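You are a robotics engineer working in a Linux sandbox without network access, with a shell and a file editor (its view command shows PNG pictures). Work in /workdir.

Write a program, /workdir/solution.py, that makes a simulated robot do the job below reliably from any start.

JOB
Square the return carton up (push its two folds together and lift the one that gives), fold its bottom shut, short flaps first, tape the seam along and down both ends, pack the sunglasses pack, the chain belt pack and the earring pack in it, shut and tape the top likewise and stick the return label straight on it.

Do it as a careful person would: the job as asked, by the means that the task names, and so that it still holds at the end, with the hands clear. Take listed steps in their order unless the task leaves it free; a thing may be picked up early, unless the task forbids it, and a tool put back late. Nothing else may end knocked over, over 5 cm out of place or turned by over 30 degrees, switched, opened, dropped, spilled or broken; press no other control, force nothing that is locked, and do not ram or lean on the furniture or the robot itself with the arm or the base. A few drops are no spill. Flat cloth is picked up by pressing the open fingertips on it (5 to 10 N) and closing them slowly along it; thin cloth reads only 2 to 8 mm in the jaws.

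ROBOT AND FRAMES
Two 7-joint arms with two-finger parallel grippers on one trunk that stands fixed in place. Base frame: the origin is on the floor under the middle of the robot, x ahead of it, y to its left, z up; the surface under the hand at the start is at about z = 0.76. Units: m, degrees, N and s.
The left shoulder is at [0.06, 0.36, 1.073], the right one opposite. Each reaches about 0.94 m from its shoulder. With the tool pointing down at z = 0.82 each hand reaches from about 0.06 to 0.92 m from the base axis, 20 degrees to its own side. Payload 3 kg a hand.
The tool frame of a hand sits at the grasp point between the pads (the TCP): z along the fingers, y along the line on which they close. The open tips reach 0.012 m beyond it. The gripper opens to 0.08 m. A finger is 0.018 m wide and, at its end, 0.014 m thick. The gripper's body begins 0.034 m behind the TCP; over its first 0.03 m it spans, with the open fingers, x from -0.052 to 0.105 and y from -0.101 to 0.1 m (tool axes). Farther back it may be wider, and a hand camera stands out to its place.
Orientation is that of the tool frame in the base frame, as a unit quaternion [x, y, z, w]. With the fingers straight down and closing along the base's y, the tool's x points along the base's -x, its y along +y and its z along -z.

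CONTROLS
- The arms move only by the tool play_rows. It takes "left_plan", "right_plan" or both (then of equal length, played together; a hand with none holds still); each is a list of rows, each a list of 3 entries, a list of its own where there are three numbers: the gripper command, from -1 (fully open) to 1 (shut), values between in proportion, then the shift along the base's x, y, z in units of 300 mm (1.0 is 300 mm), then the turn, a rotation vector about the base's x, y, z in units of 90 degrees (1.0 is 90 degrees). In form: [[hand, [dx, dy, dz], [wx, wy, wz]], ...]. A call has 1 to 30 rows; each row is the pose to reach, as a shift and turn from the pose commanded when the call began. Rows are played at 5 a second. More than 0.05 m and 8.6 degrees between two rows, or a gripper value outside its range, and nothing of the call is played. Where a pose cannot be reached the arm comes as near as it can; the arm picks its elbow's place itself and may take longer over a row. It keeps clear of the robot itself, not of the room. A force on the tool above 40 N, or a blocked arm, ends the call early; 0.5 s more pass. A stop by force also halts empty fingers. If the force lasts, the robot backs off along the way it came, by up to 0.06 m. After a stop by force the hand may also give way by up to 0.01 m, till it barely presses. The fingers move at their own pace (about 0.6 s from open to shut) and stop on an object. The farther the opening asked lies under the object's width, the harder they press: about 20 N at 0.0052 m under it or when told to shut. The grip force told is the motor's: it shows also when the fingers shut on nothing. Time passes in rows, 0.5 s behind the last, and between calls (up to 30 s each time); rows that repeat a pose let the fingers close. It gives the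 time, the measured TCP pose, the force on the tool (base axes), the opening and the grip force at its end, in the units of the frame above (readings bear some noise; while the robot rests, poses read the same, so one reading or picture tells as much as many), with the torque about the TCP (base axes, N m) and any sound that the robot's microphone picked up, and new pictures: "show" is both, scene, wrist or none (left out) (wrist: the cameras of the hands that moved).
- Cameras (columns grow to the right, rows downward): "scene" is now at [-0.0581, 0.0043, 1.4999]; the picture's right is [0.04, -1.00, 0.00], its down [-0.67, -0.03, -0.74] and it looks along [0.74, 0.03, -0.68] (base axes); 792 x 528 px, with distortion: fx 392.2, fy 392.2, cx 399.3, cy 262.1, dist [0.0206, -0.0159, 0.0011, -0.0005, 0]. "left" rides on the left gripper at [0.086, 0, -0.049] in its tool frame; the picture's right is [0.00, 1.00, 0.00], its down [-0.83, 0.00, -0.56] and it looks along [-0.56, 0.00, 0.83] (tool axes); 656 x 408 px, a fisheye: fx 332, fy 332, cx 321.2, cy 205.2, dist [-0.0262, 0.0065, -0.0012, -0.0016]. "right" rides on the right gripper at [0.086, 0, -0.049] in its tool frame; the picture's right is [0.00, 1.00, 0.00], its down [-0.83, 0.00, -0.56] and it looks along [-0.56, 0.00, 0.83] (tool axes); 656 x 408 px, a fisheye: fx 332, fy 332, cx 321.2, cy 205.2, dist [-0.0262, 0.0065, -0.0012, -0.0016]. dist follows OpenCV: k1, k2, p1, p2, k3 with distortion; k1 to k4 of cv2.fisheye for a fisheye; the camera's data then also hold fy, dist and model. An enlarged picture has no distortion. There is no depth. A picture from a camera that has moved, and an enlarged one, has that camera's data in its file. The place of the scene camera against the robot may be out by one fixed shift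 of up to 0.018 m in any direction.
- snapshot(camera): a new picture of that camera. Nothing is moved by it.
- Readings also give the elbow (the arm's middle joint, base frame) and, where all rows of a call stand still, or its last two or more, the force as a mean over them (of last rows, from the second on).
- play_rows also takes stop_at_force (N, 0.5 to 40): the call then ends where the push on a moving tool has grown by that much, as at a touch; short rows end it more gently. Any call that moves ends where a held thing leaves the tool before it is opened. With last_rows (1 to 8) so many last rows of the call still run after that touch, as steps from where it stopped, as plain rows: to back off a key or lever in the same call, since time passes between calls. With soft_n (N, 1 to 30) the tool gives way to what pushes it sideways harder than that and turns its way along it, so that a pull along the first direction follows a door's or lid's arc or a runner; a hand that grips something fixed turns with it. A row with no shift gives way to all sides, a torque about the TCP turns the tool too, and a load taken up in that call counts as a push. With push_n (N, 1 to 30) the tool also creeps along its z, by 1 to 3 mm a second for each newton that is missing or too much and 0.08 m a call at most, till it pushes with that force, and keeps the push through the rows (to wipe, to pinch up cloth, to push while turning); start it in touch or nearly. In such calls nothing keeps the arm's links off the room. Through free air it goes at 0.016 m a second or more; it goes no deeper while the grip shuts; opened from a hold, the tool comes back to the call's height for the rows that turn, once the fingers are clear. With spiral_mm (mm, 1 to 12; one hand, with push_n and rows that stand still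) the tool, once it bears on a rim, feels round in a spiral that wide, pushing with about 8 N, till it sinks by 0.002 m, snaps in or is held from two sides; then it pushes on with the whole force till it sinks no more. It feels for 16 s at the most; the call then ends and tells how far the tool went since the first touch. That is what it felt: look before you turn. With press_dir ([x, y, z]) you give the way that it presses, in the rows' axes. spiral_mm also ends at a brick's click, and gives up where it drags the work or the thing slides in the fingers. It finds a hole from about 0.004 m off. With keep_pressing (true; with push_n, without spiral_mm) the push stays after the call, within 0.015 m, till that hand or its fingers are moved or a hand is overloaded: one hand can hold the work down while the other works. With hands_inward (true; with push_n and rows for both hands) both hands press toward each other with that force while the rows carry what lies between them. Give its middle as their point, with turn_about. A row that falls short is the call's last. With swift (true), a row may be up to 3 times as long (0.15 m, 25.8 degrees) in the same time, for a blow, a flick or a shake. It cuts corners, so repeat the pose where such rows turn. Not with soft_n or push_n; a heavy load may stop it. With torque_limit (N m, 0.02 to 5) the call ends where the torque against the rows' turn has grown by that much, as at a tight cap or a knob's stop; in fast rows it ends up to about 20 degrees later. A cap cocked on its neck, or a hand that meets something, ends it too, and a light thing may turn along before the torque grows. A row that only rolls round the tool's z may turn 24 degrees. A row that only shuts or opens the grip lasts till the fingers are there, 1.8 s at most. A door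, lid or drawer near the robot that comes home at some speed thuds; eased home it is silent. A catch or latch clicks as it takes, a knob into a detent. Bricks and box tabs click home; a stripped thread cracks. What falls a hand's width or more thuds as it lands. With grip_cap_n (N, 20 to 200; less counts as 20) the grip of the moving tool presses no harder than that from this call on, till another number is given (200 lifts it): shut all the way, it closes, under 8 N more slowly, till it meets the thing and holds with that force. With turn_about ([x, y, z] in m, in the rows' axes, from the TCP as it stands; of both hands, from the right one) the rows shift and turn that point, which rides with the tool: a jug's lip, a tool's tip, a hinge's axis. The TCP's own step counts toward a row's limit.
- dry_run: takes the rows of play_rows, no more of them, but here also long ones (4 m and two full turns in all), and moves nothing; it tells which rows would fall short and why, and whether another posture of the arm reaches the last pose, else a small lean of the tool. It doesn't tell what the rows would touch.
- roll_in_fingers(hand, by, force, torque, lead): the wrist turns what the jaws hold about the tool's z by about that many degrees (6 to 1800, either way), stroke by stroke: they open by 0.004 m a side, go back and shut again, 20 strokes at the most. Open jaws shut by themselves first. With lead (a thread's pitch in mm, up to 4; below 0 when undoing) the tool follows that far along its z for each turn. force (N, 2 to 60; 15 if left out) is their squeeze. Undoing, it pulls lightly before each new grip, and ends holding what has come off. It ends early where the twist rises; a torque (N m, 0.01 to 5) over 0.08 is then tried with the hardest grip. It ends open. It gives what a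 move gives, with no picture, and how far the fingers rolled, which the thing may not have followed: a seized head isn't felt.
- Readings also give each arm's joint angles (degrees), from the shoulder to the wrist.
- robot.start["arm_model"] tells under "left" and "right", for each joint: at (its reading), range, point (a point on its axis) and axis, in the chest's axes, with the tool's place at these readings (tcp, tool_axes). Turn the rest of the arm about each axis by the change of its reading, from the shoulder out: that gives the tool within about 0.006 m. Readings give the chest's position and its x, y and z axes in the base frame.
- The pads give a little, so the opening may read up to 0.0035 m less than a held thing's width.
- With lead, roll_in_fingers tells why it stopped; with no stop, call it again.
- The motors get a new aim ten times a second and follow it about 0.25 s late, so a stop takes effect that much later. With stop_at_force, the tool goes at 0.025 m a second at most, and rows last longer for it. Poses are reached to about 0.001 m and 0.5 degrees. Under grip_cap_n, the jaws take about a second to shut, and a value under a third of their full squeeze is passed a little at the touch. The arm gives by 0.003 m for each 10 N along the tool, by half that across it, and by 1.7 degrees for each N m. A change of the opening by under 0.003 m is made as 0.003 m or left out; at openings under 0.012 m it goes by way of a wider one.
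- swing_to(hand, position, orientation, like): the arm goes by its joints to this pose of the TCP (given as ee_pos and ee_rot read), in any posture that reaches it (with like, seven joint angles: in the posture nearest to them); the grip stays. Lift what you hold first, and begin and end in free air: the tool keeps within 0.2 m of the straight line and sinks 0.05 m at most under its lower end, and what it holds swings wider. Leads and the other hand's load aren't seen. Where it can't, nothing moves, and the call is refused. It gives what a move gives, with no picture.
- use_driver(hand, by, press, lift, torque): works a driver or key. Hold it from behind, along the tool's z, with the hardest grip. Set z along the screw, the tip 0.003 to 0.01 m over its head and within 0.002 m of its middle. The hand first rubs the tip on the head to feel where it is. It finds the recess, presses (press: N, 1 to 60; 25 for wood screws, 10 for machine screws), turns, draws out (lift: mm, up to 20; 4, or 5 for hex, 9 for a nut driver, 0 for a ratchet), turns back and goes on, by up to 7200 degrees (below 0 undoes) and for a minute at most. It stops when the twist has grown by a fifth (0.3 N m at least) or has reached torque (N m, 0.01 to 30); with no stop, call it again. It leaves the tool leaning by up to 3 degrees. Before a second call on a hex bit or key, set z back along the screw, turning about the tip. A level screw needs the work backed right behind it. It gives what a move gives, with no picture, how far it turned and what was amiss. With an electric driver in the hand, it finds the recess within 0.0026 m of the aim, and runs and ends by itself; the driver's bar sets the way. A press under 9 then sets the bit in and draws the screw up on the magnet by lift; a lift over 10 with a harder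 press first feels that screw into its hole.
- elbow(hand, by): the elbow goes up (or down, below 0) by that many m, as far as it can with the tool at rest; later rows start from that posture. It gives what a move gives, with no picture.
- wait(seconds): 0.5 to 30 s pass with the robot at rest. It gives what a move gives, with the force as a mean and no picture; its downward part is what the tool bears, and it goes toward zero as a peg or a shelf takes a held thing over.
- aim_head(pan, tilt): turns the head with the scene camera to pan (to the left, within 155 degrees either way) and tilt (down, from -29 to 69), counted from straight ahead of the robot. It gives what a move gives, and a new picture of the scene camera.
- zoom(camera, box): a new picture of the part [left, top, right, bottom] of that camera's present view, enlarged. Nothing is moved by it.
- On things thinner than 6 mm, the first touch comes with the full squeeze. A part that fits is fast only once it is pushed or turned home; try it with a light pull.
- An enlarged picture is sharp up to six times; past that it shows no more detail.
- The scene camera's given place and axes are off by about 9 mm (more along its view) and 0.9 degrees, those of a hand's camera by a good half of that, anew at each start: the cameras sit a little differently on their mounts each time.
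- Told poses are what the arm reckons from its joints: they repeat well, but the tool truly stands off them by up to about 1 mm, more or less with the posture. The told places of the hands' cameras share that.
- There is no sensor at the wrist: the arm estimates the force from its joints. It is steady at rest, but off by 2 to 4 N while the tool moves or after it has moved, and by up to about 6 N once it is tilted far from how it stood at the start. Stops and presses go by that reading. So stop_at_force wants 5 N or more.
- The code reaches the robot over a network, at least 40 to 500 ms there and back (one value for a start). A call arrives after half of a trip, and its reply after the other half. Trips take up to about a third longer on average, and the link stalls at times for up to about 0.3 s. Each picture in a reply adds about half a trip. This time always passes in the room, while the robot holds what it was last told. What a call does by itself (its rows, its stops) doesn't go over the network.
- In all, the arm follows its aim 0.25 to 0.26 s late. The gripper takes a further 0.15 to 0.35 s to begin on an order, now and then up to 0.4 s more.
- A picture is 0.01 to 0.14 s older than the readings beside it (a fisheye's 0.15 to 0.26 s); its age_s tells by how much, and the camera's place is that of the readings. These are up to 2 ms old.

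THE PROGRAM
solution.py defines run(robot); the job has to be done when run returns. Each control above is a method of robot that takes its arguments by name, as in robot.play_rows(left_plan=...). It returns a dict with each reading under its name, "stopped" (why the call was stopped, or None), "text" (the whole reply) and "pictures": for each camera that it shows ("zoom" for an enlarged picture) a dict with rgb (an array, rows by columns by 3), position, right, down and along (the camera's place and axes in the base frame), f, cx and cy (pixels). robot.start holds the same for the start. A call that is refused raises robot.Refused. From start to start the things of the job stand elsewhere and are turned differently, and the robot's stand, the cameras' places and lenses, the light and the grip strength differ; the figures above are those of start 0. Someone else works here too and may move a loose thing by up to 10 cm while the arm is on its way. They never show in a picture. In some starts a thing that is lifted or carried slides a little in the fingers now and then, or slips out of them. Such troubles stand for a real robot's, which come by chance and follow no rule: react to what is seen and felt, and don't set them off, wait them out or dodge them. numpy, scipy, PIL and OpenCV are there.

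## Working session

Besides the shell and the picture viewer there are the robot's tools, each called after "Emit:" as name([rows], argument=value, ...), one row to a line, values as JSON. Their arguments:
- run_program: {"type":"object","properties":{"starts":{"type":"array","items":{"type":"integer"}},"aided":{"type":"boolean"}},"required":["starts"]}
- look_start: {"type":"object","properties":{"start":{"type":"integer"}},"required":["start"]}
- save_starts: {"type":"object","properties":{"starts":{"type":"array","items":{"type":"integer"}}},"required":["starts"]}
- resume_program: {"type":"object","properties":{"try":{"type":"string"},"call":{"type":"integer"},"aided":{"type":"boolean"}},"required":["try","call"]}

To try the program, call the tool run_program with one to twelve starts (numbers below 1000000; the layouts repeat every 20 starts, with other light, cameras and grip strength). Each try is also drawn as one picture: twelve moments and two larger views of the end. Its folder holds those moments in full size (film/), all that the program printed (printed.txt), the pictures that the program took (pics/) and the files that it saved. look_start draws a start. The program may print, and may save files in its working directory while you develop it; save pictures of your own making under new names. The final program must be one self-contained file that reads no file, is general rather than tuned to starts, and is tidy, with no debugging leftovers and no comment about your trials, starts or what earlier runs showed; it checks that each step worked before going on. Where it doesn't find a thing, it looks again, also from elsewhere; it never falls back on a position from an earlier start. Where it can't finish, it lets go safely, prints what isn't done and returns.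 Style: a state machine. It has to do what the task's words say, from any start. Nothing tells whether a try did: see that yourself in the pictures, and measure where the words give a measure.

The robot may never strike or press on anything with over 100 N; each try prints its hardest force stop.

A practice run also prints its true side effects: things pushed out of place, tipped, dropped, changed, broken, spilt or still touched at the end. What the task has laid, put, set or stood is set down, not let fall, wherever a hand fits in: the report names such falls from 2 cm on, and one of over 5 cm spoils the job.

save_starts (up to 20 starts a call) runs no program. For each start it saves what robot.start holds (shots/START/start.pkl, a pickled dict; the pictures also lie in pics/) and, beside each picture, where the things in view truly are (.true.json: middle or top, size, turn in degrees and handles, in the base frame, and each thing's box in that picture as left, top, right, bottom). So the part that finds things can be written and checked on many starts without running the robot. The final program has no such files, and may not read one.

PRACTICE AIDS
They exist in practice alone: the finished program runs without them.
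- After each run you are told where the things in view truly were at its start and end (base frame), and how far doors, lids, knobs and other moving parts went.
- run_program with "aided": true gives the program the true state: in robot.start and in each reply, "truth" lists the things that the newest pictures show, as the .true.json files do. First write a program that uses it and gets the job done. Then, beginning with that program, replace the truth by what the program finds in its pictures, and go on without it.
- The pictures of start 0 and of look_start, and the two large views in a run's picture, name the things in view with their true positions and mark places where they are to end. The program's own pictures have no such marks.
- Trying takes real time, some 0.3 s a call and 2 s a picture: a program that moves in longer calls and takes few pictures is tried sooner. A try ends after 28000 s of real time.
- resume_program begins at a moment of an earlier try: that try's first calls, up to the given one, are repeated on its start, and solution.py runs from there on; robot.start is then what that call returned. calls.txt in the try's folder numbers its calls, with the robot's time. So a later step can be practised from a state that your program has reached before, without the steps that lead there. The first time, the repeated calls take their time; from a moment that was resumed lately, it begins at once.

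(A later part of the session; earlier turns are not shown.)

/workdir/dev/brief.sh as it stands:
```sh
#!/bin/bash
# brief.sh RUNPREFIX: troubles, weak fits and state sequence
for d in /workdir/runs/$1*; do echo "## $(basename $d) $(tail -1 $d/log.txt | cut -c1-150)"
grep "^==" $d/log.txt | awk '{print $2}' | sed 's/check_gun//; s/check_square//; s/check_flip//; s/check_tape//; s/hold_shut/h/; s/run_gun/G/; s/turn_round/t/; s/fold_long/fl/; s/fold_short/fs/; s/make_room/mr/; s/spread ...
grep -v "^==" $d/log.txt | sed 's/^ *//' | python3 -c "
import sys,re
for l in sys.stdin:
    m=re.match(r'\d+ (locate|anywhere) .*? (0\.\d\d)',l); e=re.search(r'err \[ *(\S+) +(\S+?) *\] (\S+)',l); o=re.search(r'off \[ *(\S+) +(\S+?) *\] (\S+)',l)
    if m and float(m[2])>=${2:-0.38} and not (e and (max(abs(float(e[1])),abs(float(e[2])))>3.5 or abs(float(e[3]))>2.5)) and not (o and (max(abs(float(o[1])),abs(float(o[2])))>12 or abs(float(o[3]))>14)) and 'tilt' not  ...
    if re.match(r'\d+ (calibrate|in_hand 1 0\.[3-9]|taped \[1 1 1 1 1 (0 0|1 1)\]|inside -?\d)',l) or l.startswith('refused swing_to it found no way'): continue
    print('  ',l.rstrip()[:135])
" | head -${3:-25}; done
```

Emit:
run_program(starts=[41,43,45,47,49,52,50,51,54,56,58,59], aided=true)

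```text
start 41: the program ran to its end; ended at 1475 s after 701 calls; force stops 2, the hardest at 40 N; side effects: none; picture: runs/065_start41/film.png
truly, at the start (base frame, m): return carton middle [0.624, -0.085, 0.762], turned -96.0 degrees; sunglasses pack middle [0.677, 0.113, 0.78], turned -74.0 degrees; return carton inside top [0.58, -0.081, 0.843], turned -96.0 degrees; chain belt pack middle [0.511, 0.087, 0.778], turned -94.0 degrees; earring pack middle [0.581, 0.265, 0.774], turned -17.0 degrees; return label middle [0.696, 0.246, 0.835], turned -89.0 degrees; label feeder middle [0.722, 0.247, 0.797], turned -89.0 degrees; return carton back wall middle [0.609, -0.244, 0.771], turned to 178.0 degrees (shut 90.0, open 0.0); return carton back bottom flap middle [0.518, -0.235, 0.771], turned to 0.0 degrees (shut 90.0, open 0.0); return carton right bottom flap middle [0.519, -0.266, 0.765], turned to -0.0 degrees (shut 90.0, open 0.0); return carton front bottom flap middle [0.534, -0.076, 0.762], turned to 0.0 degrees (shut 90.0, open 0.0); return carton left wall middle [0.627, -0.055, 0.768], turned to 2.0 degrees (shut 90.0, open 0.0); return carton left bottom flap middle [0.54, -0.046, 0.768], turned to 0.0 degrees (shut 90.0, open 0.0); return carton back top flap middle [0.7, -0.253, 0.771], turned to 0.0 degrees (shut 90.0, open 0.0); return carton front top flap middle [0.715, -0.094, 0.762], turned to 0.0 degrees (shut 90.0, open 0.0); return carton left top flap middle [0.714, -0.063, 0.768], turned to 0.0 degrees (shut 90.0, open 0.0)
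truly, at the end (base frame, m): return carton middle [0.667, -0.081, 0.812], turned -70.0 degrees; return label middle [0.554, -0.123, 0.865], turned -160.0 degrees
truly, parts that move: return carton back wall turns from 90 (shut) to 0 (open) degrees: 178 at the start, 85.8 to 178 on the way, 90.2 at the end; return carton back bottom flap turns from 90 (shut) to 0 (open) degrees: 0 at the start, -0.3 to 90.3 on the way, 90 at the end; return carton right bottom flap turns from 90 (shut) to 0 (open) degrees: -0 at the start, -0 to 91.6 on the way, 89.7 at the end; return carton front bottom flap turns from 90 (shut) to 0 (open) degrees: 0 at the start, -0.5 to 90.3 on the way, 90 at the end; return carton left wall turns from 90 (shut) to 0 (open) degrees: 2 at the start, 2 to 94.2 on the way, 89.8 at the end; return carton left bottom flap turns from 90 (shut) to 0 (open) degrees: 0 at the start, 0 to 91.6 on the way, 89.7 at the end; return carton back top flap turns from 90 (shut) to 0 (open) degrees: 0 at the start, -74.9 to 90.3 on the way, 90.2 at the end; return carton front top flap turns from 90 (shut) to 0 (open) degrees: 0 at the start, -72 to 90.3 on the way, 90.2 at the end
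Trouble in pack: stopped in row 7 (left hand): the force on the tool passed its limit at 40 N (the readings ar
Trouble in pack: stopped in row 5 (left hand): the force on the tool passed its limit at 40 N (the readings ar
Trouble in run_gun: stopped (right hand): the held thing left the tool; the commanded pose is now the measured

start 43: the program ran to its end; ended at 686 s after 504 calls; force stops 0; side effects: none; picture: runs/065_start43/film.png
truly, at the start (base frame, m): return carton middle [0.442, -0.144, 0.762], turned -64.0 degrees; sunglasses pack middle [0.594, 0.143, 0.78], turned -82.0 degrees; return carton inside top [0.401, -0.164, 0.843], turned -64.0 degrees; chain belt pack middle [0.424, 0.124, 0.778], turned -62.0 degrees; earring pack middle [0.442, 0.247, 0.774], turned 60.0 degrees; return label middle [0.579, 0.279, 0.835], turned -97.0 degrees; return carton back top flap middle [0.593, -0.249, 0.771], turned to 0.0 degrees (shut 90.0, open 0.0); label feeder middle [0.605, 0.276, 0.797], turned -97.0 degrees; return carton back wall middle [0.511, -0.289, 0.771], turned to 178.0 degrees (shut 90.0, open 0.0); return carton front top flap middle [0.524, -0.105, 0.762], turned to 0.0 degrees (shut 90.0, open 0.0); return carton left top flap middle [0.507, -0.079, 0.768], turned to 0.0 degrees (shut 90.0, open 0.0); leaflet middle [0.82, -0.15, 0.893], turned -90.0 degrees; return carton left wall middle [0.428, -0.117, 0.768], turned to 2.0 degrees (shut 90.0, open 0.0); return carton back bottom flap middle [0.428, -0.328, 0.771], turned to 0.0 degrees (shut 90.0, open 0.0); return carton front bottom flap middle [0.359, -0.184, 0.762], turned to 0.0 degrees (shut 90.0, open 0.0); return carton left bottom flap middle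 [0.35, -0.155, 0.768], turned to 0.0 degrees (shut 90.0, open 0.0)
truly, at the end (base frame, m): return carton middle [0.422, -0.168, 0.812], turned 71.0 degrees; sunglasses pack middle [0.594, 0.143, 0.78], turned -82.0 degrees; return carton inside top [0.499, -0.194, 0.768], turned 71.0 degrees; chain belt pack middle [0.424, 0.124, 0.778], turned -62.0 degrees; earring pack middle [0.442, 0.247, 0.774], turned 60.0 degrees; return label middle [0.579, 0.279, 0.835], turned -97.0 degrees; return carton left top flap middle [0.454, -0.327, 0.887], turned to -46.0 degrees (shut 90.0, open 0.0); return carton back top flap middle [0.6, -0.227, 0.896], turned to -36.2 degrees (shut 90.0, open 0.0)
truly, parts that move: return carton back top flap turns from 90 (shut) to 0 (open) degrees: 0 at the start, -75.1 to 1.4 on the way, -36.2 at the end; return carton back wall turns from 90 (shut) to 0 (open) degrees: 178 at the start, 85.2 to 178 on the way, 90.1 at the end; return carton front top flap turns from 90 (shut) to 0 (open) degrees: 0 at the start, -72.9 to 0.9 on the way, -35 at the end; return carton left top flap turns from 90 (shut) to 0 (open) degrees: 0 at the start, -93.5 to 2.6 on the way, -46 at the end; return carton left wall turns from 90 (shut) to 0 (open) degrees: 2 at the start, 2 to 94.8 on the way, 89.9 at the end; return carton back bottom flap turns from 90 (shut) to 0 (open) degrees: 0 at the start, -1 to 90.3 on the way, 90.2 at the end; return carton front bottom flap turns from 90 (shut) to 0 (open) degrees: 0 at the start, -0.4 to 90.3 on the way, 90.2 at the end; return carton left bottom flap turns from 90 (shut) to 0 (open) degrees: 0 at the start, 0 to 91.1 on the way, 89.9 at the end
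Trouble in survey: a pose is out of reach
Trouble in pack: a pose is out of reach
Trouble in pack: a pose is out of reach
Trouble in pack: a pose is out of reach
Trouble in pack: a pose is out of reach
Trouble in pack: a pose is out of reach
Trouble in pack: a pose is out of reach
Trouble in pack: a pose is out of reach
Trouble in pack: a pose is out of reach
Trouble in pack: a pose is out of reach
Trouble in pack: a pose is out of reach
Not done: pack the sunglasses; pack the chain belt; pack the earring; fold the top shut; tape the top; stick the label o

start 45: the program ran to its end; ended at 1385 s after 742 calls; force stops 1, the hardest at 54 N; side effects: none; picture: runs/065_start45/film.png
truly, at the start (base frame, m): return carton middle [0.513, -0.127, 0.762], turned -77.0 degrees; sunglasses pack middle [0.629, 0.102, 0.78], turned -91.0 degrees; return carton inside top [0.469, -0.137, 0.843], turned -77.0 degrees; chain belt pack middle [0.461, 0.123, 0.778], turned 66.0 degrees; earring pack middle [0.536, 0.237, 0.774], turned -143.0 degrees; return label middle [0.644, 0.253, 0.835], turned -82.0 degrees; return carton back wall middle [0.547, -0.283, 0.771], turned to 178.0 degrees (shut 90.0, open 0.0); return carton back top flap middle [0.637, -0.263, 0.771], turned to 0.0 degrees (shut 90.0, open 0.0); return carton back bottom flap middle [0.458, -0.303, 0.771], turned to 0.0 degrees (shut 90.0, open 0.0); label feeder middle [0.67, 0.257, 0.797], turned -82.0 degrees; return carton front top flap middle [0.602, -0.107, 0.762], turned to 0.0 degrees (shut 90.0, open 0.0); return carton left wall middle [0.506, -0.098, 0.768], turned to 2.0 degrees (shut 90.0, open 0.0); blue tape gun middle [0.611, -0.505, 0.789], turned 7.0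 degrees; return carton left top flap middle [0.591, -0.079, 0.768], turned to 0.0 degrees (shut 90.0, open 0.0); return carton front bottom flap middle [0.423, -0.147, 0.762], turned to 0.0 degrees (shut 90.0, open 0.0); leaflet middle [0.87, -0.15, 0.893], turned -90.0 degrees
truly, at the end (base frame, m): return carton middle [0.616, -0.126, 0.812], turned -71.0 degrees; return label middle [0.502, -0.166, 0.865], turned -160.0 degrees
truly, parts that move: return carton back wall turns from 90 (shut) to 0 (open) degrees: 178 at the start, 89.1 to 178 on the way, 90.2 at the end; return carton back top flap turns from 90 (shut) to 0 (open) degrees: 0 at the start, -75.3 to 90.3 on the way, 90.2 at the end; return carton back bottom flap turns from 90 (shut) to 0 (open) degrees: 0 at the start, -0.6 to 90.3 on the way, 90 at the end; return carton front top flap turns from 90 (shut) to 0 (open) degrees: 0 at the start, -72.7 to 90.3 on the way, 90.2 at the end; return carton left wall turns from 90 (shut) to 0 (open) degrees: 2 at the start, 2 to 90.9 on the way, 89.8 at the end; return carton left top flap turns from 90 (shut) to 0 (open) degrees: 0 at the start, -93.9 to 91.7 on the way, 90 at the end; return carton front bottom flap turns from 90 (shut) to 0 (open) degrees: 0 at the start, -0.4 to 90.3 on the way, 90 at the end; return carton left bottom flap turns from 90 (shut) to 0 (open) degrees: 0 at the start, 0 to 91.2 on the way, 89.7 at the end
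Trouble in run_gun: stopped in row 13 (right hand): the force on the tool passed its limit at 54 N (the readin
Trouble in run_gun: stopped in row 9 (right hand): the held thing left the tool; the commanded pose is now the

start 47: the program ran to its end; ended at 1072 s after 602 calls; force stops 0; side effects: none; picture: runs/065_start47/film.png
truly, at the start (base frame, m): return carton middle [0.594, -0.145, 0.762], turned -69.0 degrees; sunglasses pack middle [0.723, 0.138, 0.78], turned -76.0 degrees; return carton inside top [0.552, -0.161, 0.843], turned -69.0 degrees; chain belt pack middle [0.49, 0.11, 0.778], turned 39.0 degrees; earring pack middle [0.509, 0.247, 0.774], turned -11.0 degrees; return label middle [0.693, 0.291, 0.835], turned -93.0 degrees; label feeder middle [0.719, 0.289, 0.797], turned -93.0 degrees; return carton back bottom flap middle [0.565, -0.327, 0.771], turned to 0.0 degrees (shut 90.0, open 0.0); return carton back wall middle [0.65, -0.295, 0.771], turned to 178.0 degrees (shut 90.0, open 0.0); return carton back top flap middle [0.736, -0.262, 0.771], turned to 0.0 degrees (shut 90.0, open 0.0); return carton front bottom flap middle [0.509, -0.177, 0.762], turned to 0.0 degrees (shut 90.0, open 0.0); return carton left top flap middle [0.665, -0.086, 0.768], turned to 0.0 degrees (shut 90.0, open 0.0); return carton left bottom flap middle [0.502, -0.147, 0.768], turned to 0.0 degrees (shut 90.0, open 0.0); return carton left wall middle [0.583, -0.117, 0.768], turned to 2.0 degrees (shut 90.0, open 0.0); blue tape gun middle [0.655, -0.495, 0.789], turned 7.0 degrees; return carton front top flap middle [0.68, -0.113, 0.762], turned to 0.0 degrees (shut 90.0, open 0.0)
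truly, at the end (base frame, m): return carton middle [0.67, -0.138, 0.812], turned -70.0 degrees; sunglasses pack middle [0.721, 0.144, 0.78], turned -77.0 degrees; return label middle [0.558, -0.18, 0.865], turned -160.0 degrees
truly, parts that move: return carton back bottom flap turns from 90 (shut) to 0 (open) degrees: 0 at the start, -0.2 to 90.3 on the way, 90 at the end; return carton back wall turns from 90 (shut) to 0 (open) degrees: 178 at the start, 85.4 to 178 on the way, 90.2 at the end; return carton back top flap turns from 90 (shut) to 0 (open) degrees: 0 at the start, -74.9 to 90.3 on the way, 90.2 at the end; return carton front bottom flap turns from 90 (shut) to 0 (open) degrees: 0 at the start, -1 to 90.3 on the way, 90 at the end; return carton left top flap turns from 90 (shut) to 0 (open) degrees: 0 at the start, -93 to 91.2 on the way, 89.9 at the end; return carton left bottom flap turns from 90 (shut) to 0 (open) degrees: 0 at the start, 0 to 90.2 on the way, 89.7 at the end; return carton left wall turns from 90 (shut) to 0 (open) degrees: 2 at the start, 2 to 94.6 on the way, 89.8 at the end; return carton front top flap turns from 90 (shut) to 0 (open) degrees: 0 at the start, -69 to 90.2 on the way, 90.2 at the end
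Trouble in pack: stopped in row 4 (left hand): the held thing left the tool; the commanded pose is now the mea
Trouble in run_gun: stopped in row 5 (right hand): the held thing left the tool; the commanded pose is now the

start 49: the program ran to its end; ended at 1154 s after 588 calls; force stops 0; side effects: none; picture: runs/065_start49/film.png
truly, at the start (base frame, m): return carton middle [0.541, -0.143, 0.762], turned -69.0 degrees; sunglasses pack middle [0.667, 0.047, 0.78], turned -92.0 degrees; return carton inside top [0.499, -0.159, 0.843], turned -69.0 degrees; chain belt pack middle [0.481, 0.062, 0.778], turned 174.0 degrees; earring pack middle [0.545, 0.17, 0.774], turned -179.0 degrees; return label middle [0.653, 0.196, 0.835], turned -88.0 degrees; return carton back wall middle [0.598, -0.292, 0.771], turned to 178.0 degrees (shut 90.0, open 0.0); return carton back bottom flap middle [0.512, -0.325, 0.771], turned to 0.0 degrees (shut 90.0, open 0.0); label feeder middle [0.679, 0.197, 0.797], turned -88.0 degrees; return carton back top flap middle [0.683, -0.26, 0.771], turned to 0.0 degrees (shut 90.0, open 0.0); return carton front bottom flap middle [0.455, -0.176, 0.762], turned to 0.0 degrees (shut 90.0, open 0.0); return carton left wall middle [0.53, -0.115, 0.768], turned to 2.0 degrees (shut 90.0, open 0.0); return carton left bottom flap middle [0.448, -0.146, 0.768], turned to 0.0 degrees (shut 90.0, open 0.0); return carton front top flap middle [0.626, -0.11, 0.762], turned to 0.0 degrees (shut 90.0, open 0.0); return carton left top flap middle [0.612, -0.084, 0.768], turned to 0.0 degrees (shut 90.0, open 0.0); blue tape gun middle [0.601, -0.55, 0.789], turned 12.0 degrees
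truly, at the end (base frame, m): return carton middle [0.637, -0.133, 0.812], turned -70.0 degrees; return label middle [0.525, -0.176, 0.865], turned -160.0 degrees
truly, parts that move: return carton back wall turns from 90 (shut) to 0 (open) degrees: 178 at the start, 90.1 to 178 on the way, 90.3 at the end; return carton back bottom flap turns from 90 (shut) to 0 (open) degrees: 0 at the start, -0.7 to 90.3 on the way, 90 at the end; return carton back top flap turns from 90 (shut) to 0 (open) degrees: 0 at the start, -74.8 to 90.3 on the way, 90.2 at the end; return carton front bottom flap turns from 90 (shut) to 0 (open) degrees: 0 at the start, -0.2 to 90.3 on the way, 90 at the end; return carton left wall turns from 90 (shut) to 0 (open) degrees: 2 at the start, 2 to 89.9 on the way, 89.7 at the end; return carton left bottom flap turns from 90 (shut) to 0 (open) degrees: 0 at the start, 0 to 91.4 on the way, 89.7 at the end; return carton front top flap turns from 90 (shut) to 0 (open) degrees: 0 at the start, -71.1 to 90.3 on the way, 90.2 at the end; return carton left top flap turns from 90 (shut) to 0 (open) degrees: 0 at the start, -93.7 to 91.7 on the way, 89.9 at the end

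start 52: the program ran to its end; ended at 1298 s after 717 calls; force stops 0; side effects: none; picture: runs/065_start52/film.png
truly, at the start (base frame, m): return carton middle [0.645, -0.072, 0.762], turned -67.0 degrees; sunglasses pack middle [0.728, 0.196, 0.78], turned -98.0 degrees; return carton inside top [0.604, -0.09, 0.843], turned -67.0 degrees; chain belt pack middle [0.572, 0.14, 0.778], turned -29.0 degrees; earring pack middle [0.583, 0.298, 0.774], turned -148.0 degrees; return label middle [0.715, 0.327, 0.835], turned -101.0 degrees; return carton left bottom flap middle [0.552, -0.079, 0.768], turned to 0.0 degrees (shut 90.0, open 0.0); return carton front bottom flap middle [0.561, -0.108, 0.762], turned to 0.0 degrees (shut 90.0, open 0.0); return carton left wall middle [0.633, -0.045, 0.768], turned to 2.0 degrees (shut 90.0, open 0.0); return carton back bottom flap middle [0.624, -0.255, 0.771], turned to 0.0 degrees (shut 90.0, open 0.0); return carton back wall middle [0.708, -0.219, 0.771], turned to 178.0 degrees (shut 90.0, open 0.0); return carton left top flap middle [0.713, -0.01, 0.768], turned to 0.0 degrees (shut 90.0, open 0.0); return carton front top flap middle [0.728, -0.036, 0.762], turned to 0.0 degrees (shut 90.0, open 0.0); label feeder middle [0.741, 0.322, 0.797], turned -101.0 degrees; return carton back top flap middle [0.792, -0.183, 0.771], turned to 0.0 degrees (shut 90.0, open 0.0)
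truly, at the end (base frame, m): return carton middle [0.708, -0.065, 0.812], turned -72.0 degrees; sunglasses pack middle [0.746, 0.153, 0.78], turned -67.0 degrees; return label middle [0.594, -0.103, 0.865], turned -161.0 degrees
truly, parts that move: return carton left bottom flap turns from 90 (shut) to 0 (open) degrees: 0 at the start, 0 to 91.4 on the way, 89.7 at the end; return carton front bottom flap turns from 90 (shut) to 0 (open) degrees: 0 at the start, -1.3 to 90.3 on the way, 90 at the end; return carton left wall turns from 90 (shut) to 0 (open) degrees: 2 at the start, 2 to 92.2 on the way, 89.8 at the end; return carton back bottom flap turns from 90 (shut) to 0 (open) degrees: 0 at the start, -0.7 to 90.3 on the way, 90 at the end; return carton back wall turns from 90 (shut) to 0 (open) degrees: 178 at the start, 87.8 to 178 on the way, 90.2 at the end; return carton left top flap turns from 90 (shut) to 0 (open) degrees: 0 at the start, -93.6 to 91.5 on the way, 89.9 at the end; return carton front top flap turns from 90 (shut) to 0 (open) degrees: 0 at the start, -71.3 to 90.3 on the way, 90.2 at the end; return carton back top flap turns from 90 (shut) to 0 (open) degrees: 0 at the start, -74.4 to 90.3 on the way, 90.2 at the end
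Trouble in pack: stopped in row 4 (left hand): the held thing left the tool; the commanded pose is now the mea
Trouble in run_gun: stopped (right hand): the held thing left the tool; the commanded pose is now the measured
Trouble in fetch_gun: stopped (right hand): the held thing left the tool; the commanded pose is now the measur
Trouble in check_gun: the gun is not where it was
Trouble in fetch_gun: stopped in row 5 (right hand): the held thing left the tool; the commanded pose is now t

start 50: the program ran to its end; ended at 981 s after 583 calls; force stops 0; side effects: none; picture: runs/065_start50/film.png
truly, at the start (base frame, m): return carton middle [0.649, -0.139, 0.762], turned -68.0 degrees; sunglasses pack middle [0.823, 0.135, 0.78], turned -97.0 degrees; return carton inside top [0.608, -0.156, 0.843], turned -68.0 degrees; chain belt pack middle [0.646, 0.092, 0.778], turned 60.0 degrees; earring pack middle [0.599, 0.2, 0.774], turned 110.0 degrees; return label middle [0.798, 0.265, 0.835], turned -94.0 degrees; return carton left bottom flap middle [0.557, -0.144, 0.768], turned to 0.0 degrees (shut 90.0, open 0.0); return carton front bottom flap middle [0.565, -0.173, 0.762], turned to 0.0 degrees (shut 90.0, open 0.0); return carton left wall middle [0.638, -0.111, 0.768], turned to 2.0 degrees (shut 90.0, open 0.0); return carton back bottom flap middle [0.624, -0.321, 0.771], turned to 0.0 degrees (shut 90.0, open 0.0); return carton back wall middle [0.709, -0.288, 0.771], turned to 178.0 degrees (shut 90.0, open 0.0); return carton left top flap middle [0.719, -0.079, 0.768], turned to 0.0 degrees (shut 90.0, open 0.0); return carton front top flap middle [0.734, -0.105, 0.762], turned to 0.0 degrees (shut 90.0, open 0.0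); label feeder middle [0.824, 0.264, 0.797], turned -94.0 degrees; return carton back top flap middle [0.794, -0.254, 0.771], turned to 0.0 degrees (shut 90.0, open 0.0)
truly, at the end (base frame, m): return carton middle [0.712, -0.133, 0.812], turned -71.0 degrees; return label middle [0.601, -0.175, 0.865], turned -162.0 degrees
truly, parts that move: return carton left bottom flap turns from 90 (shut) to 0 (open) degrees: 0 at the start, 0 to 90 on the way, 89.7 at the end; return carton front bottom flap turns from 90 (shut) to 0 (open) degrees: 0 at the start, -1.5 to 90.3 on the way, 90 at the end; return carton left wall turns from 90 (shut) to 0 (open) degrees: 2 at the start, 2 to 93 on the way, 89.8 at the end; return carton back bottom flap turns from 90 (shut) to 0 (open) degrees: 0 at the start, -1.3 to 90.3 on the way, 90 at the end; return carton back wall turns from 90 (shut) to 0 (open) degrees: 178 at the start, 87 to 178 on the way, 90.2 at the end; return carton left top flap turns from 90 (shut) to 0 (open) degrees: 0 at the start, -93.3 to 90.8 on the way, 89.9 at the end; return carton front top flap turns from 90 (shut) to 0 (open) degrees: 0 at the start, -72.8 to 90.2 on the way, 90.2 at the end; return carton back top flap turns from 90 (shut) to 0 (open) degrees: 0 at the start, -73.3 to 90.3 on the way, 90.2 at the end
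Trouble in spread: the left hand fell short

start 51: the program ran to its end; ended at 1055 s after 550 calls; force stops 0; side effects: none; picture: runs/065_start51/film.png
truly, at the start (base frame, m): return carton middle [0.595, -0.191, 0.762], turned -86.0 degrees; sunglasses pack middle [0.716, -0.011, 0.78], turned -103.0 degrees; return carton inside top [0.55, -0.194, 0.843], turned -86.0 degrees; chain belt pack middle [0.493, -0.012, 0.778], turned -3.0 degrees; earring pack middle [0.508, 0.157, 0.774], turned 1.0 degrees; return label middle [0.699, 0.18, 0.835], turned -90.0 degrees; return carton back bottom flap middle [0.514, -0.357, 0.771], turned to 0.0 degrees (shut 90.0, open 0.0); return carton back wall middle [0.605, -0.351, 0.771], turned to 178.0 degrees (shut 90.0, open 0.0); return carton front bottom flap middle [0.504, -0.197, 0.762], turned to 0.0 degrees (shut 90.0, open 0.0); return carton left bottom flap middle [0.506, -0.167, 0.768], turned to 0.0 degrees (shut 90.0, open 0.0); label feeder middle [0.725, 0.179, 0.797], turned -90.0 degrees; return carton back top flap middle [0.696, -0.345, 0.771], turned to 0.0 degrees (shut 90.0, open 0.0); return carton left wall middle [0.593, -0.161, 0.768], turned to 2.0 degrees (shut 90.0, open 0.0); return carton front top flap middle [0.686, -0.185, 0.762], turned to 0.0 degrees (shut 90.0, open 0.0); return carton left top flap middle [0.68, -0.156, 0.768], turned to 0.0 degrees (shut 90.0, open 0.0); blue tape gun middle [0.667, -0.613, 0.789], turned 12.0 degrees
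truly, at the end (base frame, m): return carton middle [0.658, -0.189, 0.812], turned -70.0 degrees; return label middle [0.548, -0.238, 0.865], turned -159.0 degrees
truly, parts that move: return carton back bottom flap turns from 90 (shut) to 0 (open) degrees: 0 at the start, -0.4 to 90.3 on the way, 90 at the end; return carton back wall turns from 90 (shut) to 0 (open) degrees: 178 at the start, 85.9 to 178 on the way, 90.2 at the end; return carton front bottom flap turns from 90 (shut) to 0 (open) degrees: 0 at the start, -0.8 to 90.3 on the way, 90 at the end; return carton left bottom flap turns from 90 (shut) to 0 (open) degrees: 0 at the start, 0 to 90.6 on the way, 89.7 at the end; return carton back top flap turns from 90 (shut) to 0 (open) degrees: 0 at the start, -74.3 to 90.3 on the way, 90.2 at the end; return carton left wall turns from 90 (shut) to 0 (open) degrees: 2 at the start, 2 to 94.1 on the way, 89.8 at the end; return carton front top flap turns from 90 (shut) to 0 (open) degrees: 0 at the start, -71.6 to 90.3 on the way, 90.2 at the end; return carton left top flap turns from 90 (shut) to 0 (open) degrees: 0 at the start, -93.6 to 90.8 on the way, 89.9 at the end

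start 54: the program ran to its end; ended at 1098 s after 585 calls; force stops 0; side effects: none; picture: runs/065_start54/film.png
truly, at the start (base frame, m): return carton middle [0.67, -0.071, 0.762], turned -82.0 degrees; sunglasses pack middle [0.763, 0.128, 0.78], turned -102.0 degrees; return carton inside top [0.626, -0.077, 0.843], turned -82.0 degrees; chain belt pack middle [0.528, 0.141, 0.778], turned 172.0 degrees; earring pack middle [0.637, 0.264, 0.774], turned 147.0 degrees; return label middle [0.75, 0.259, 0.835], turned -96.0 degrees; return carton back bottom flap middle [0.602, -0.242, 0.771], turned to 0.0 degrees (shut 90.0, open 0.0); return carton front bottom flap middle [0.58, -0.084, 0.762], turned to 0.0 degrees (shut 90.0, open 0.0); return carton left bottom flap middle [0.579, -0.053, 0.768], turned to 0.0 degrees (shut 90.0, open 0.0); return carton right bottom flap middle [0.61, -0.271, 0.765], turned to -0.0 degrees (shut 90.0, open 0.0); label feeder middle [0.776, 0.256, 0.797], turned -96.0 degrees; return carton back wall middle [0.693, -0.229, 0.771], turned to 178.0 degrees (shut 90.0, open 0.0); return carton left wall middle [0.666, -0.041, 0.768], turned to 2.0 degrees (shut 90.0, open 0.0); return carton back top flap middle [0.783, -0.216, 0.771], turned to 0.0 degrees (shut 90.0, open 0.0); return carton left top flap middle [0.752, -0.029, 0.768], turned to 0.0 degrees (shut 90.0, open 0.0); return carton front top flap middle [0.76, -0.058, 0.762], turned to 0.0 degrees (shut 90.0, open 0.0)
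truly, at the end (base frame, m): return carton middle [0.714, -0.067, 0.812], turned -70.0 degrees; return label middle [0.602, -0.11, 0.865], turned -160.0 degrees
truly, parts that move: return carton back bottom flap turns from 90 (shut) to 0 (open) degrees: 0 at the start, -0.1 to 90.3 on the way, 90 at the end; return carton front bottom flap turns from 90 (shut) to 0 (open) degrees: 0 at the start, -0.5 to 90.3 on the way, 90 at the end; return carton left bottom flap turns from 90 (shut) to 0 (open) degrees: 0 at the start, 0 to 91.9 on the way, 89.7 at the end; return carton right bottom flap turns from 90 (shut) to 0 (open) degrees: -0 at the start, -0 to 92.1 on the way, 89.7 at the end; return carton back wall turns from 90 (shut) to 0 (open) degrees: 178 at the start, 85.5 to 178 on the way, 90.2 at the end; return carton left wall turns from 90 (shut) to 0 (open) degrees: 2 at the start, 2 to 94.5 on the way, 89.8 at the end; return carton back top flap turns from 90 (shut) to 0 (open) degrees: 0 at the start, -73.8 to 90.3 on the way, 90.3 at the end; return carton left top flap turns from 90 (shut) to 0 (open) degrees: 0 at the start, -93.6 to 91.6 on the way, 90 at the end

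start 56: the program ran to its end; ended at 1230 s after 689 calls; force stops 0; side effects: none; picture: runs/065_start56/film.png
truly, at the start (base frame, m): return carton middle [0.557, -0.178, 0.762], turned -85.0 degrees; sunglasses pack middle [0.694, 0.038, 0.78], turned -74.0 degrees; return carton inside top [0.513, -0.182, 0.843], turned -85.0 degrees; chain belt pack middle [0.525, 0.081, 0.778], turned -123.0 degrees; earring pack middle [0.545, 0.204, 0.774], turned -160.0 degrees; return label middle [0.701, 0.202, 0.835], turned -96.0 degrees; return carton back wall middle [0.572, -0.337, 0.771], turned to 178.0 degrees (shut 90.0, open 0.0); return carton back bottom flap middle [0.481, -0.346, 0.771], turned to 0.0 degrees (shut 90.0, open 0.0); return carton back top flap middle [0.663, -0.329, 0.771], turned to 0.0 degrees (shut 90.0, open 0.0); return carton front bottom flap middle [0.466, -0.187, 0.762], turned to 0.0 degrees (shut 90.0, open 0.0); return carton left wall middle [0.554, -0.148, 0.768], turned to 2.0 degrees (shut 90.0, open 0.0); return carton left bottom flap middle [0.467, -0.156, 0.768], turned to 0.0 degrees (shut 90.0, open 0.0); return carton front top flap middle [0.648, -0.17, 0.762], turned to 0.0 degrees (shut 90.0, open 0.0); return carton left top flap middle [0.641, -0.14, 0.768], turned to 0.0 degrees (shut 90.0, open 0.0); label feeder middle [0.727, 0.199, 0.797], turned -96.0 degrees; blue tape gun middle [0.656, -0.558, 0.789], turned 20.0 degrees
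truly, at the end (base frame, m): return carton middle [0.636, -0.175, 0.812], turned -70.0 degrees; return label middle [0.522, -0.219, 0.865], turned -159.0 degrees
truly, parts that move: return carton back wall turns from 90 (shut) to 0 (open) degrees: 178 at the start, 85.2 to 178 on the way, 90.2 at the end; return carton back bottom flap turns from 90 (shut) to 0 (open) degrees: 0 at the start, -0.1 to 90.3 on the way, 90 at the end; return carton back top flap turns from 90 (shut) to 0 (open) degrees: 0 at the start, -75.2 to 90.3 on the way, 90.2 at the end; return carton front bottom flap turns from 90 (shut) to 0 (open) degrees: 0 at the start, -0.6 to 90.3 on the way, 90 at the end; return carton left wall turns from 90 (shut) to 0 (open) degrees: 2 at the start, 2 to 94.8 on the way, 89.8 at the end; return carton left bottom flap turns from 90 (shut) to 0 (open) degrees: 0 at the start, 0 to 90.9 on the way, 89.7 at the end; return carton front top flap turns from 90 (shut) to 0 (open) degrees: 0 at the start, -71.5 to 90.3 on the way, 90.2 at the end; return carton left top flap turns from 90 (shut) to 0 (open) degrees: 0 at the start, -93.9 to 92.2 on the way, 89.9 at the end
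Trouble in run_gun: stopped in row 20 (right hand): the held thing left the tool; the commanded pose is now th

start 58: the program ran to its end; ended at 932 s after 544 calls; force stops 0; side effects: none; picture: runs/065_start58/film.png
truly, at the start (base frame, m): return carton middle [0.597, -0.169, 0.762], turned -89.0 degrees; sunglasses pack middle [0.684, 0.053, 0.78], turned -72.0 degrees; return carton inside top [0.553, -0.17, 0.843], turned -89.0 degrees; chain belt pack middle [0.489, 0.098, 0.778], turned -54.0 degrees; earring pack middle [0.569, 0.205, 0.774], turned 109.0 degrees; return label middle [0.682, 0.225, 0.835], turned -77.0 degrees; label feeder middle [0.707, 0.231, 0.797], turned -77.0 degrees; return carton back wall middle [0.602, -0.329, 0.771], turned to 178.0 degrees (shut 90.0, open 0.0); return carton back bottom flap middle [0.51, -0.331, 0.771], turned to 0.0 degrees (shut 90.0, open 0.0); return carton front bottom flap middle [0.506, -0.171, 0.762], turned to 0.0 degrees (shut 90.0, open 0.0); return carton left wall middle [0.597, -0.139, 0.768], turned to 2.0 degrees (shut 90.0, open 0.0); return carton left bottom flap middle [0.509, -0.141, 0.768], turned to 0.0 degrees (shut 90.0, open 0.0); return carton right bottom flap middle [0.515, -0.361, 0.765], turned to -0.0 degrees (shut 90.0, open 0.0); return carton back top flap middle [0.693, -0.327, 0.771], turned to 0.0 degrees (shut 90.0, open 0.0); return carton front top flap middle [0.689, -0.167, 0.762], turned to 0.0 degrees (shut 90.0, open 0.0); return carton left top flap middle [0.684, -0.137, 0.768], turned to 0.0 degrees (shut 90.0, open 0.0)
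truly, at the end (base frame, m): return carton middle [0.657, -0.169, 0.812], turned -70.0 degrees; return label middle [0.544, -0.211, 0.865], turned -160.0 degrees
truly, parts that move: return carton back wall turns from 90 (shut) to 0 (open) degrees: 178 at the start, 86 to 178 on the way, 90.2 at the end; return carton back bottom flap turns from 90 (shut) to 0 (open) degrees: 0 at the start, -0.8 to 90.3 on the way, 90 at the end; return carton front bottom flap turns from 90 (shut) to 0 (open) degrees: 0 at the start, -1.4 to 90.3 on the way, 90 at the end; return carton left wall turns from 90 (shut) to 0 (open) degrees: 2 at the start, 2 to 94 on the way, 89.8 at the end; return carton left bottom flap turns from 90 (shut) to 0 (open) degrees: 0 at the start, 0 to 91.1 on the way, 89.7 at the end; return carton right bottom flap turns from 90 (shut) to 0 (open) degrees: -0 at the start, -0 to 91.3 on the way, 89.7 at the end; return carton back top flap turns from 90 (shut) to 0 (open) degrees: 0 at the start, -74 to 90.3 on the way, 90.2 at the end; return carton front top flap turns from 90 (shut) to 0 (open) degrees: 0 at the start, -72.2 to 90.3 on the way, 90.2 at the end

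start 59: the program ran to its end; ended at 1277 s after 766 calls; force stops 1, the hardest at 40 N; side effects: none; picture: runs/065_start59/film.png
truly, at the start (base frame, m): return carton middle [0.586, -0.235, 0.762], turned -74.0 degrees; sunglasses pack middle [0.727, -0.001, 0.78], turned -84.0 degrees; return carton inside top [0.543, -0.247, 0.843], turned -74.0 degrees; chain belt pack middle [0.558, -0.011, 0.778], turned -91.0 degrees; earring pack middle [0.548, 0.161, 0.774], turned -119.0 degrees; return label middle [0.702, 0.153, 0.835], turned -89.0 degrees; label feeder middle [0.728, 0.153, 0.797], turned -89.0 degrees; return carton back bottom flap middle [0.543, -0.414, 0.771], turned to 0.0 degrees (shut 90.0, open 0.0); return carton back wall middle [0.631, -0.388, 0.771], turned to 178.0 degrees (shut 90.0, open 0.0); return carton front bottom flap middle [0.498, -0.261, 0.762], turned to 0.0 degrees (shut 90.0, open 0.0); return carton back top flap middle [0.719, -0.362, 0.771], turned to 0.0 degrees (shut 90.0, open 0.0); return carton left bottom flap middle [0.493, -0.231, 0.768], turned to 0.0 degrees (shut 90.0, open 0.0); return carton left wall middle [0.577, -0.206, 0.768], turned to 2.0 degrees (shut 90.0, open 0.0); return carton front top flap middle [0.673, -0.209, 0.762], turned to 0.0 degrees (shut 90.0, open 0.0); return carton left top flap middle [0.661, -0.181, 0.768], turned to 0.0 degrees (shut 90.0, open 0.0); blue tape gun middle [0.661, -0.625, 0.789], turned 7.0 degrees
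truly, at the end (base frame, m): return carton middle [0.663, -0.229, 0.812], turned -70.0 degrees; return label middle [0.55, -0.271, 0.865], turned -160.0 degrees; return carton back top flap middle [0.547, -0.271, 0.863], turned to 90.2 degrees (shut 90.0, open 0.0); return carton right top flap middle [0.61, -0.324, 0.859], turned to 89.9 degrees (shut 90.0, open 0.0)
truly, parts that move: return carton back bottom flap turns from 90 (shut) to 0 (open) degrees: 0 at the start, -0.5 to 90.3 on the way, 90 at the end; return carton back wall turns from 90 (shut) to 0 (open) degrees: 178 at the start, 84.9 to 178 on the way, 90.2 at the end; return carton front bottom flap turns from 90 (shut) to 0 (open) degrees: 0 at the start, -1.1 to 90.3 on the way, 90 at the end; return carton back top flap turns from 90 (shut) to 0 (open) degrees: 0 at the start, -74.8 to 90.3 on the way, 90.2 at the end; return carton left bottom flap turns from 90 (shut) to 0 (open) degrees: 0 at the start, 0 to 90.4 on the way, 89.7 at the end; return carton left wall turns from 90 (shut) to 0 (open) degrees: 2 at the start, 2 to 95.1 on the way, 89.8 at the end; return carton front top flap turns from 90 (shut) to 0 (open) degrees: 0 at the start, -71.3 to 90.2 on the way, 90.2 at the end; return carton left top flap turns from 90 (shut) to 0 (open) degrees: 0 at the start, -94.1 to 92 on the way, 89.9 at the end
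Trouble in run_gun: stopped in row 21 (right hand): the held thing left the tool; the commanded pose is now th
Trouble in pack: stopped in row 7 (left hand): the force on the tool passed its limit at 40 N (the readings ar
```

```bash
cd /workdir; dev/brief.sh 065 0.36 14
```

```text
## 065_start41 == END [] call 698 t=1470.5 rt=2280
survey mr mr square fs fl fl align h G t h G flip sp sp sp pack review pack pack pack pack review pack pack pack pack pack fs fl fl align h G review fetch_gun t h G peel stick cl END 
   4 anywhere flat carton 0.44 [ 0.625 -0.163  0.76 ] -95 err [9.3 1.4] 0.9
   15 anywhere flat carton 0.41 [ 0.618 -0.16   0.76 ] -96 err [2.3 4.9] 0.0 cpu 12
   49 locate carton 0.50 [ 0.577 -0.113] 71 off [-13.   1.] -3 [2 0 0 0 0] err [1.4 1.6] -0.2 LW=87
   ! stopped 275 play_rows stopped in row 7 (left hand): the force on the tool passed its limit at 40 N (the readings are from after the s
   at pack:1799>shove:1406>move:300
   Trouble in pack: stopped in row 7 (left hand): the force on the tool passed its limit at 40 N (the readings are from after the stop); t
   310 locate sunglasses 0.54 [0.694 0.1  ] 34 off [-13.  -0.] -27 err [-0.3  1.6] 0.1
   ! stopped 356 play_rows stopped in row 5 (left hand): the force on the tool passed its limit at 40 N (the readings are from after the s
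   at pack:1799>shove:1407>move:300
   Trouble in pack: stopped in row 5 (left hand): the force on the tool passed its limit at 40 N (the readings are from after the stop); t
   ! stopped 530 swing_to stopped (right hand): the held thing left the tool; the commanded pose is now the measured one
   at run_gun:1675>go:375>swing:450
   Trouble in run_gun: stopped (right hand): the held thing left the tool; the commanded pose is now the measured one
   550 anywhere gun 0.20 [ 0.596 -0.678  0.833] 39  cpu 15
## 065_start43 == END ['pack the sunglasses', 'pack the chain belt', 'pack the earring', 'fold the top shut', 'tape the top', 'stick the label on'] call 504 t=685.5 
survey review survey mr mr square fs fl fl align h G t h G flip sp sp sp pack review pack review pack review pack review pack review pack review pack review pack review pack review pack review give_up END 
   15 anywhere sunglasses 0.40 [ 0.884 -0.796  0.76 ] -77 err [ 289.7 -938.6] -85.4
   at survey:1289>search:1242>circle:1230>peer:1224
   Trouble in survey: a pose is out of reach
   32 anywhere sunglasses 0.35 [ 0.873 -0.746  0.76 ] -78 err [ 279.2 -889.5] -86.4
   42 anywhere sunglasses 0.44 [ 0.861 -0.772  0.76 ] 108 err [ 267.2 -915.4] -79.9
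   42 anywhere sunglasses 0.42 [ 0.845 -0.77   0.76 ] 109 err [ 251.1 -912.5] -78.9
   42 anywhere sunglasses 0.39 [ 0.783 -0.724  0.76 ] 98 err [ 189.2 -867.3] 89.7
   42 recover 1 0.39 [ 0.783 -0.724 97.671] cpu 9
   42 locate sunglasses 0.46 [ 0.882 -0.816] 99 off [ 21. -44.] -9 err [ 288.4 -959.1] -89.4
   at pack:1799>shove:1401>bring:353
   Trouble in pack: a pose is out of reach
   326 locate sunglasses 0.47 [ 0.89  -0.833] 103 off [ 10. -19.] 8 err [ 295.8 -976.3] -85.1
   at pack:1799>shove:1401>bring:353
   Trouble in pack: a pose is out of reach
## 065_start45 == END [] call 741 t=1382.8 rt=2334
survey mr mr square fs fl fl align h G t h G flip sp sp sp pack pack pack pack pack pack fs fl fl align h G review fetch_gun right_gun fetch_gun h G t h G review fetch_gun h G peel stick cl END 
   4 anywhere flat carton 0.46 [ 0.526 -0.203  0.76 ] -77 err [-4.9  2.3] 0.0
   15 anywhere flat carton 0.49 [ 0.524 -0.203  0.76 ] -77 err [-6.7  2. ] 0.1 cpu 12
   49 locate carton 0.53 [ 0.52  -0.161] 68 off [-18.  -6.] -6 [ 4  0  0  1 -2] err [1.  0.9] 0.3 LW=86
   ! stopped 450 play_rows stopped in row 13 (right hand): the force on the tool passed its limit at 54 N (the readings are from after the
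   at run_gun:1667>move:300
   Trouble in run_gun: stopped in row 13 (right hand): the force on the tool passed its limit at 54 N (the readings are from after the sto
   457 locate carton 0.60 [ 0.535 -0.141] 112 off [-4. 14.] 0 [ 0 88 88 54 52] err [ 0.9 -0.2] 0.1
   470 anywhere gun 0.18 [ 0.681 -0.356  0.789] 168  cpu 14
   470 anywhere gun 0.32 [ 0.676 -0.34   0.833] -172  cpu 12
   470 anywhere gun 0.19 [ 0.681 -0.344  0.789] 151
   470 anywhere gun 0.19 [ 0.692 -0.327  0.786] 171
   470 anywhere gun 0.27 [ 0.649 -0.348  0.805] -171
   470 anywhere gun 0.27 [ 0.681 -0.348  0.81 ] 180
   470 anywhere gun 0.27 [ 0.68  -0.348  0.812] 180
## 065_start47 == END [] call 602 t=1070.5 rt=1906
survey mr mr square fs fl fl align h G t h G flip sp sp sp pack review pack pack pack fs fl fl align h G review h G t h G peel stick cl END 
   ! stopped 278 play_rows stopped in row 4 (left hand): the held thing left the tool; the commanded pose is now the measured one
   at pack:1806>move:300
   Trouble in pack: stopped in row 4 (left hand): the held thing left the tool; the commanded pose is now the measured one
   ! stopped 423 play_rows stopped in row 5 (right hand): the held thing left the tool; the commanded pose is now the measured one
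   at run_gun:1667>move:300
   Trouble in run_gun: stopped in row 5 (right hand): the held thing left the tool; the commanded pose is now the measured one
   432 locate carton 0.58 [ 0.587 -0.154] 112 off [-6. 17.] -0 [ 0 88 88 53 52] err [ 1.2 -0.8] -0.0
   445 anywhere gun 0.22 [ 0.891 -0.797  0.833] -63  cpu 12
   445 anywhere gun 0.26 [ 0.656 -0.492  0.805] 30
   445 anywhere gun 0.26 [ 0.66  -0.509  0.81 ] 20
   445 anywhere gun 0.27 [ 0.658 -0.507  0.812] 20
   445 anywhere gun 0.27 [ 0.658 -0.507  0.815] 18
   445 anywhere gun 0.24 [ 0.657 -0.508  0.818] 20
   445 anywhere gun 0.22 [ 0.653 -0.5    0.82 ] 19
## 065_start49 == END [] call 587 t=1151.3 rt=1894
survey mr mr square fs fl fl align h G t h G flip sp sp sp pack pack pack pack pack pack fs fl fl align h G t h G peel stick cl END 
   4 anywhere flat carton 0.45 [ 0.566 -0.216  0.76 ] -69 err [-4.2  1.7] -0.3
   48 locate carton 0.52 [ 0.543 -0.173] 68 off [-18.  -5.] -6 [ 2  0 -1  1 -1] err [-0.2  0.9] -0.2 LW=87
   587 paper [0.0017 0.0003 0.0215] 0.47 [0.002 0.    0.021]
## 065_start50 == END [] call 583 t=980.2 rt=1746
survey mr mr square fs fl fl align h G t h G flip sp sp review sp sp pack pack pack pack pack fs fl fl align h G t h G peel stick cl END 
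   4 anywhere flat carton 0.39 [ 0.673 -0.213  0.76 ] -69 err [-5.7  0.2] -1.2
   47 locate carton 0.46 [ 0.619 -0.167] 71 off [-15.  -3.] -3 [ 5  0  0  1 -2] err [-0.5 -0. ] 0.4 LW=85
   at spread:1625>both:1442>move:300
   Trouble in spread: the left hand fell short
   583 paper [ 0.0028  0.0014 -0.5201] 0.53 [ 0.003  0.001 -0.52 ]
## 065_start51 == END [] call 550 t=1052.5 rt=1783
survey mr square fs fl fl align h G t h G flip sp sp sp pack pack pack pack pack pack fs fl fl align h G t h G peel stick cl END 
   4 anywhere flat carton 0.45 [ 0.601 -0.282  0.76 ] -86 err [  0.4 -11.4] -0.1
   31 locate carton 0.56 [ 0.565 -0.221] 69 off [-15.   1.] -5 [ 4 -1  1  1 -1] err [ 0.3 -1.8] 0.0 LW=87
   550 paper [0.0073 0.0012 0.2282] 0.49 [0.007 0.001 0.228]
## 065_start52 == END [] call 717 t=1295.9 rt=2241
survey mr mr square fs fl fl align h G t h G flip sp sp sp pack pack review pack pack pack pack fs fl fl align h G t h G review fetch_gun fetch_gun review review fetch_gun review fetch_gun right_gun peel stick cl END 
   4 anywhere flat carton 0.42 [ 0.679 -0.151  0.76 ] -67 err [ 3.  -4.9] 0.2 cpu 5
   47 locate carton 0.51 [ 0.613 -0.099] 68 off [-18.  -4.] -6 [ 3  0  0  0 -1] err [0.6 1. ] -0.3 LW=87
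   ! stopped 282 play_rows stopped in row 4 (left hand): the held thing left the tool; the commanded pose is now the measured one
   at pack:1806>move:300
   Trouble in pack: stopped in row 4 (left hand): the held thing left the tool; the commanded pose is now the measured one
   ! stopped 518 swing_to stopped (right hand): the held thing left the tool; the commanded pose is now the measured one
   at run_gun:1675>go:375>swing:450
   Trouble in run_gun: stopped (right hand): the held thing left the tool; the commanded pose is now the measured one
   540 anywhere gun 0.26 [ 0.955 -0.769  0.833] -62  cpu 12
   540 anywhere gun 0.31 [ 0.805 -0.484  0.786] 97
   540 anywhere gun 0.26 [ 0.773 -0.488  0.805] 111
   540 anywhere gun 0.28 [ 0.766 -0.496  0.81 ] 110
   540 anywhere gun 0.29 [ 0.757 -0.489  0.812] 109
   540 anywhere gun 0.26 [ 0.75  -0.489  0.815] 110
## 065_start54 == END [] call 585 t=1095.7 rt=1854
survey mr mr square fs fl fl align h G t h G flip sp sp sp pack pack pack pack pack pack pack fs fl fl align h G t h G peel stick cl END 
   4 anywhere flat carton 0.42 [ 0.68  -0.164  0.76 ] -82 err [ -1.1 -13.9] -0.5 cpu 5
   48 locate carton 0.55 [ 0.623 -0.096] 70 off [-13.   4.] -4 [ 4 -1  1  0 -1] err [ 0.9 -0.5] 0.8 LW=87
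   585 paper [ 0.0008 -0.     -0.1797] 0.52 [ 0.001 -0.    -0.18 ]
## 065_start56 == END [] call 689 t=1227.8 rt=2099
survey mr mr square fs fl fl align h G t h G review fetch_gun fetch_gun fetch_gun fetch_gun fetch_gun h G flip sp sp sp pack pack pack pack fs fl fl align h G t h G peel stick cl END 
   4 anywhere flat carton 0.53 [ 0.551 -0.256  0.76 ] -84 err [-12.7   2.1] 0.8
   49 locate carton 0.57 [ 0.545 -0.208] 72 off [-13.   0.] -2 [ 3  0  0  2 -1] err [-0.3 -0.7] -0.5 LW=87
   ! stopped 199 play_rows stopped in row 20 (right hand): the held thing left the tool; the commanded pose is now the measured one
   at run_gun:1667>move:300
   Trouble in run_gun: stopped in row 20 (right hand): the held thing left the tool; the commanded pose is now the measured one
   219 anywhere gun 0.23 [ 0.855 -0.595  0.833] 70  cpu 11
   219 anywhere gun 0.32 [ 0.91  -0.562  0.786] 138
   219 anywhere gun 0.26 [ 0.853 -0.539  0.805] 140
   219 anywhere gun 0.26 [ 0.86  -0.572  0.81 ] 150
   219 anywhere gun 0.29 [ 0.975 -0.671  0.812] -51
   219 anywhere gun 0.29 [ 0.861 -0.581  0.815] 149
   219 anywhere gun 0.27 [ 0.96  -0.652  0.818] -41
   219 anywhere gun 0.29 [ 0.953 -0.647  0.82 ] -40
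   219 anywhere gun 0.26 [ 0.945 -0.642  0.823] -41
## 065_start58 == END [] call 544 t=931.2 rt=1664
survey mr mr square fs fl fl align h G t h G flip sp sp sp pack pack pack pack fs fl fl align h G t h G peel stick cl END 
   47 locate carton 0.58 [ 0.564 -0.201] 70 off [-16.  -2.] -4 [ 3  0  0  0 -1] err [0.3 0.2] 0.5 LW=87
   544 paper [-0.0012 -0.0006 -0.1075] 0.57 [-0.001 -0.001 -0.108]
## 065_start59 == END [] call 766 t=1276.0 rt=2223
survey mr mr square fs fl fl align h G review fetch_gun fetch_gun fetch_gun fetch_gun fetch_gun h align h G t h G flip sp sp sp pack review pack pack pack pack pack pack pack fs fl fl align h G t h G peel stick cl END 
   4 anywhere flat carton 0.43 [ 0.607 -0.299  0.76 ] -74 err [-1.2 12.8] 0.3
   47 locate carton 0.58 [ 0.571 -0.263] 71 off [-13.  -1.] -3 [ 2  0  0  0 -1] err [ 0.1 -0.9] 0.3 LW=88
   ! stopped 122 play_rows stopped in row 21 (right hand): the held thing left the tool; the commanded pose is now the measured one
   at run_gun:1667>move:300
   Trouble in run_gun: stopped in row 21 (right hand): the held thing left the tool; the commanded pose is now the measured one
   129 locate carton 0.58 [ 0.582 -0.241] 117 off [-2. 21.] 4 [ 1 88 88 52 52] err [ 0.5 -1.4] -0.5 Bb=52 Fb=52 Lb=87 Rb=87
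   142 anywhere gun 0.27 [ 0.856 -0.643  0.833] 68  cpu 11
   142 anywhere gun 0.32 [ 0.9   -0.656  0.786] 110
   142 anywhere gun 0.25 [ 0.867 -0.642  0.805] 110
   142 anywhere gun 0.29 [ 0.855 -0.642  0.81 ] 121
   142 anywhere gun 0.29 [ 0.847 -0.643  0.812] 121
   142 anywhere gun 0.27 [ 0.853 -0.639  0.815] 113
   142 anywhere gun 0.26 [ 0.87  -0.64   0.818] 100
   142 anywhere gun 0.25 [ 0.855 -0.645  0.82 ] 101
```

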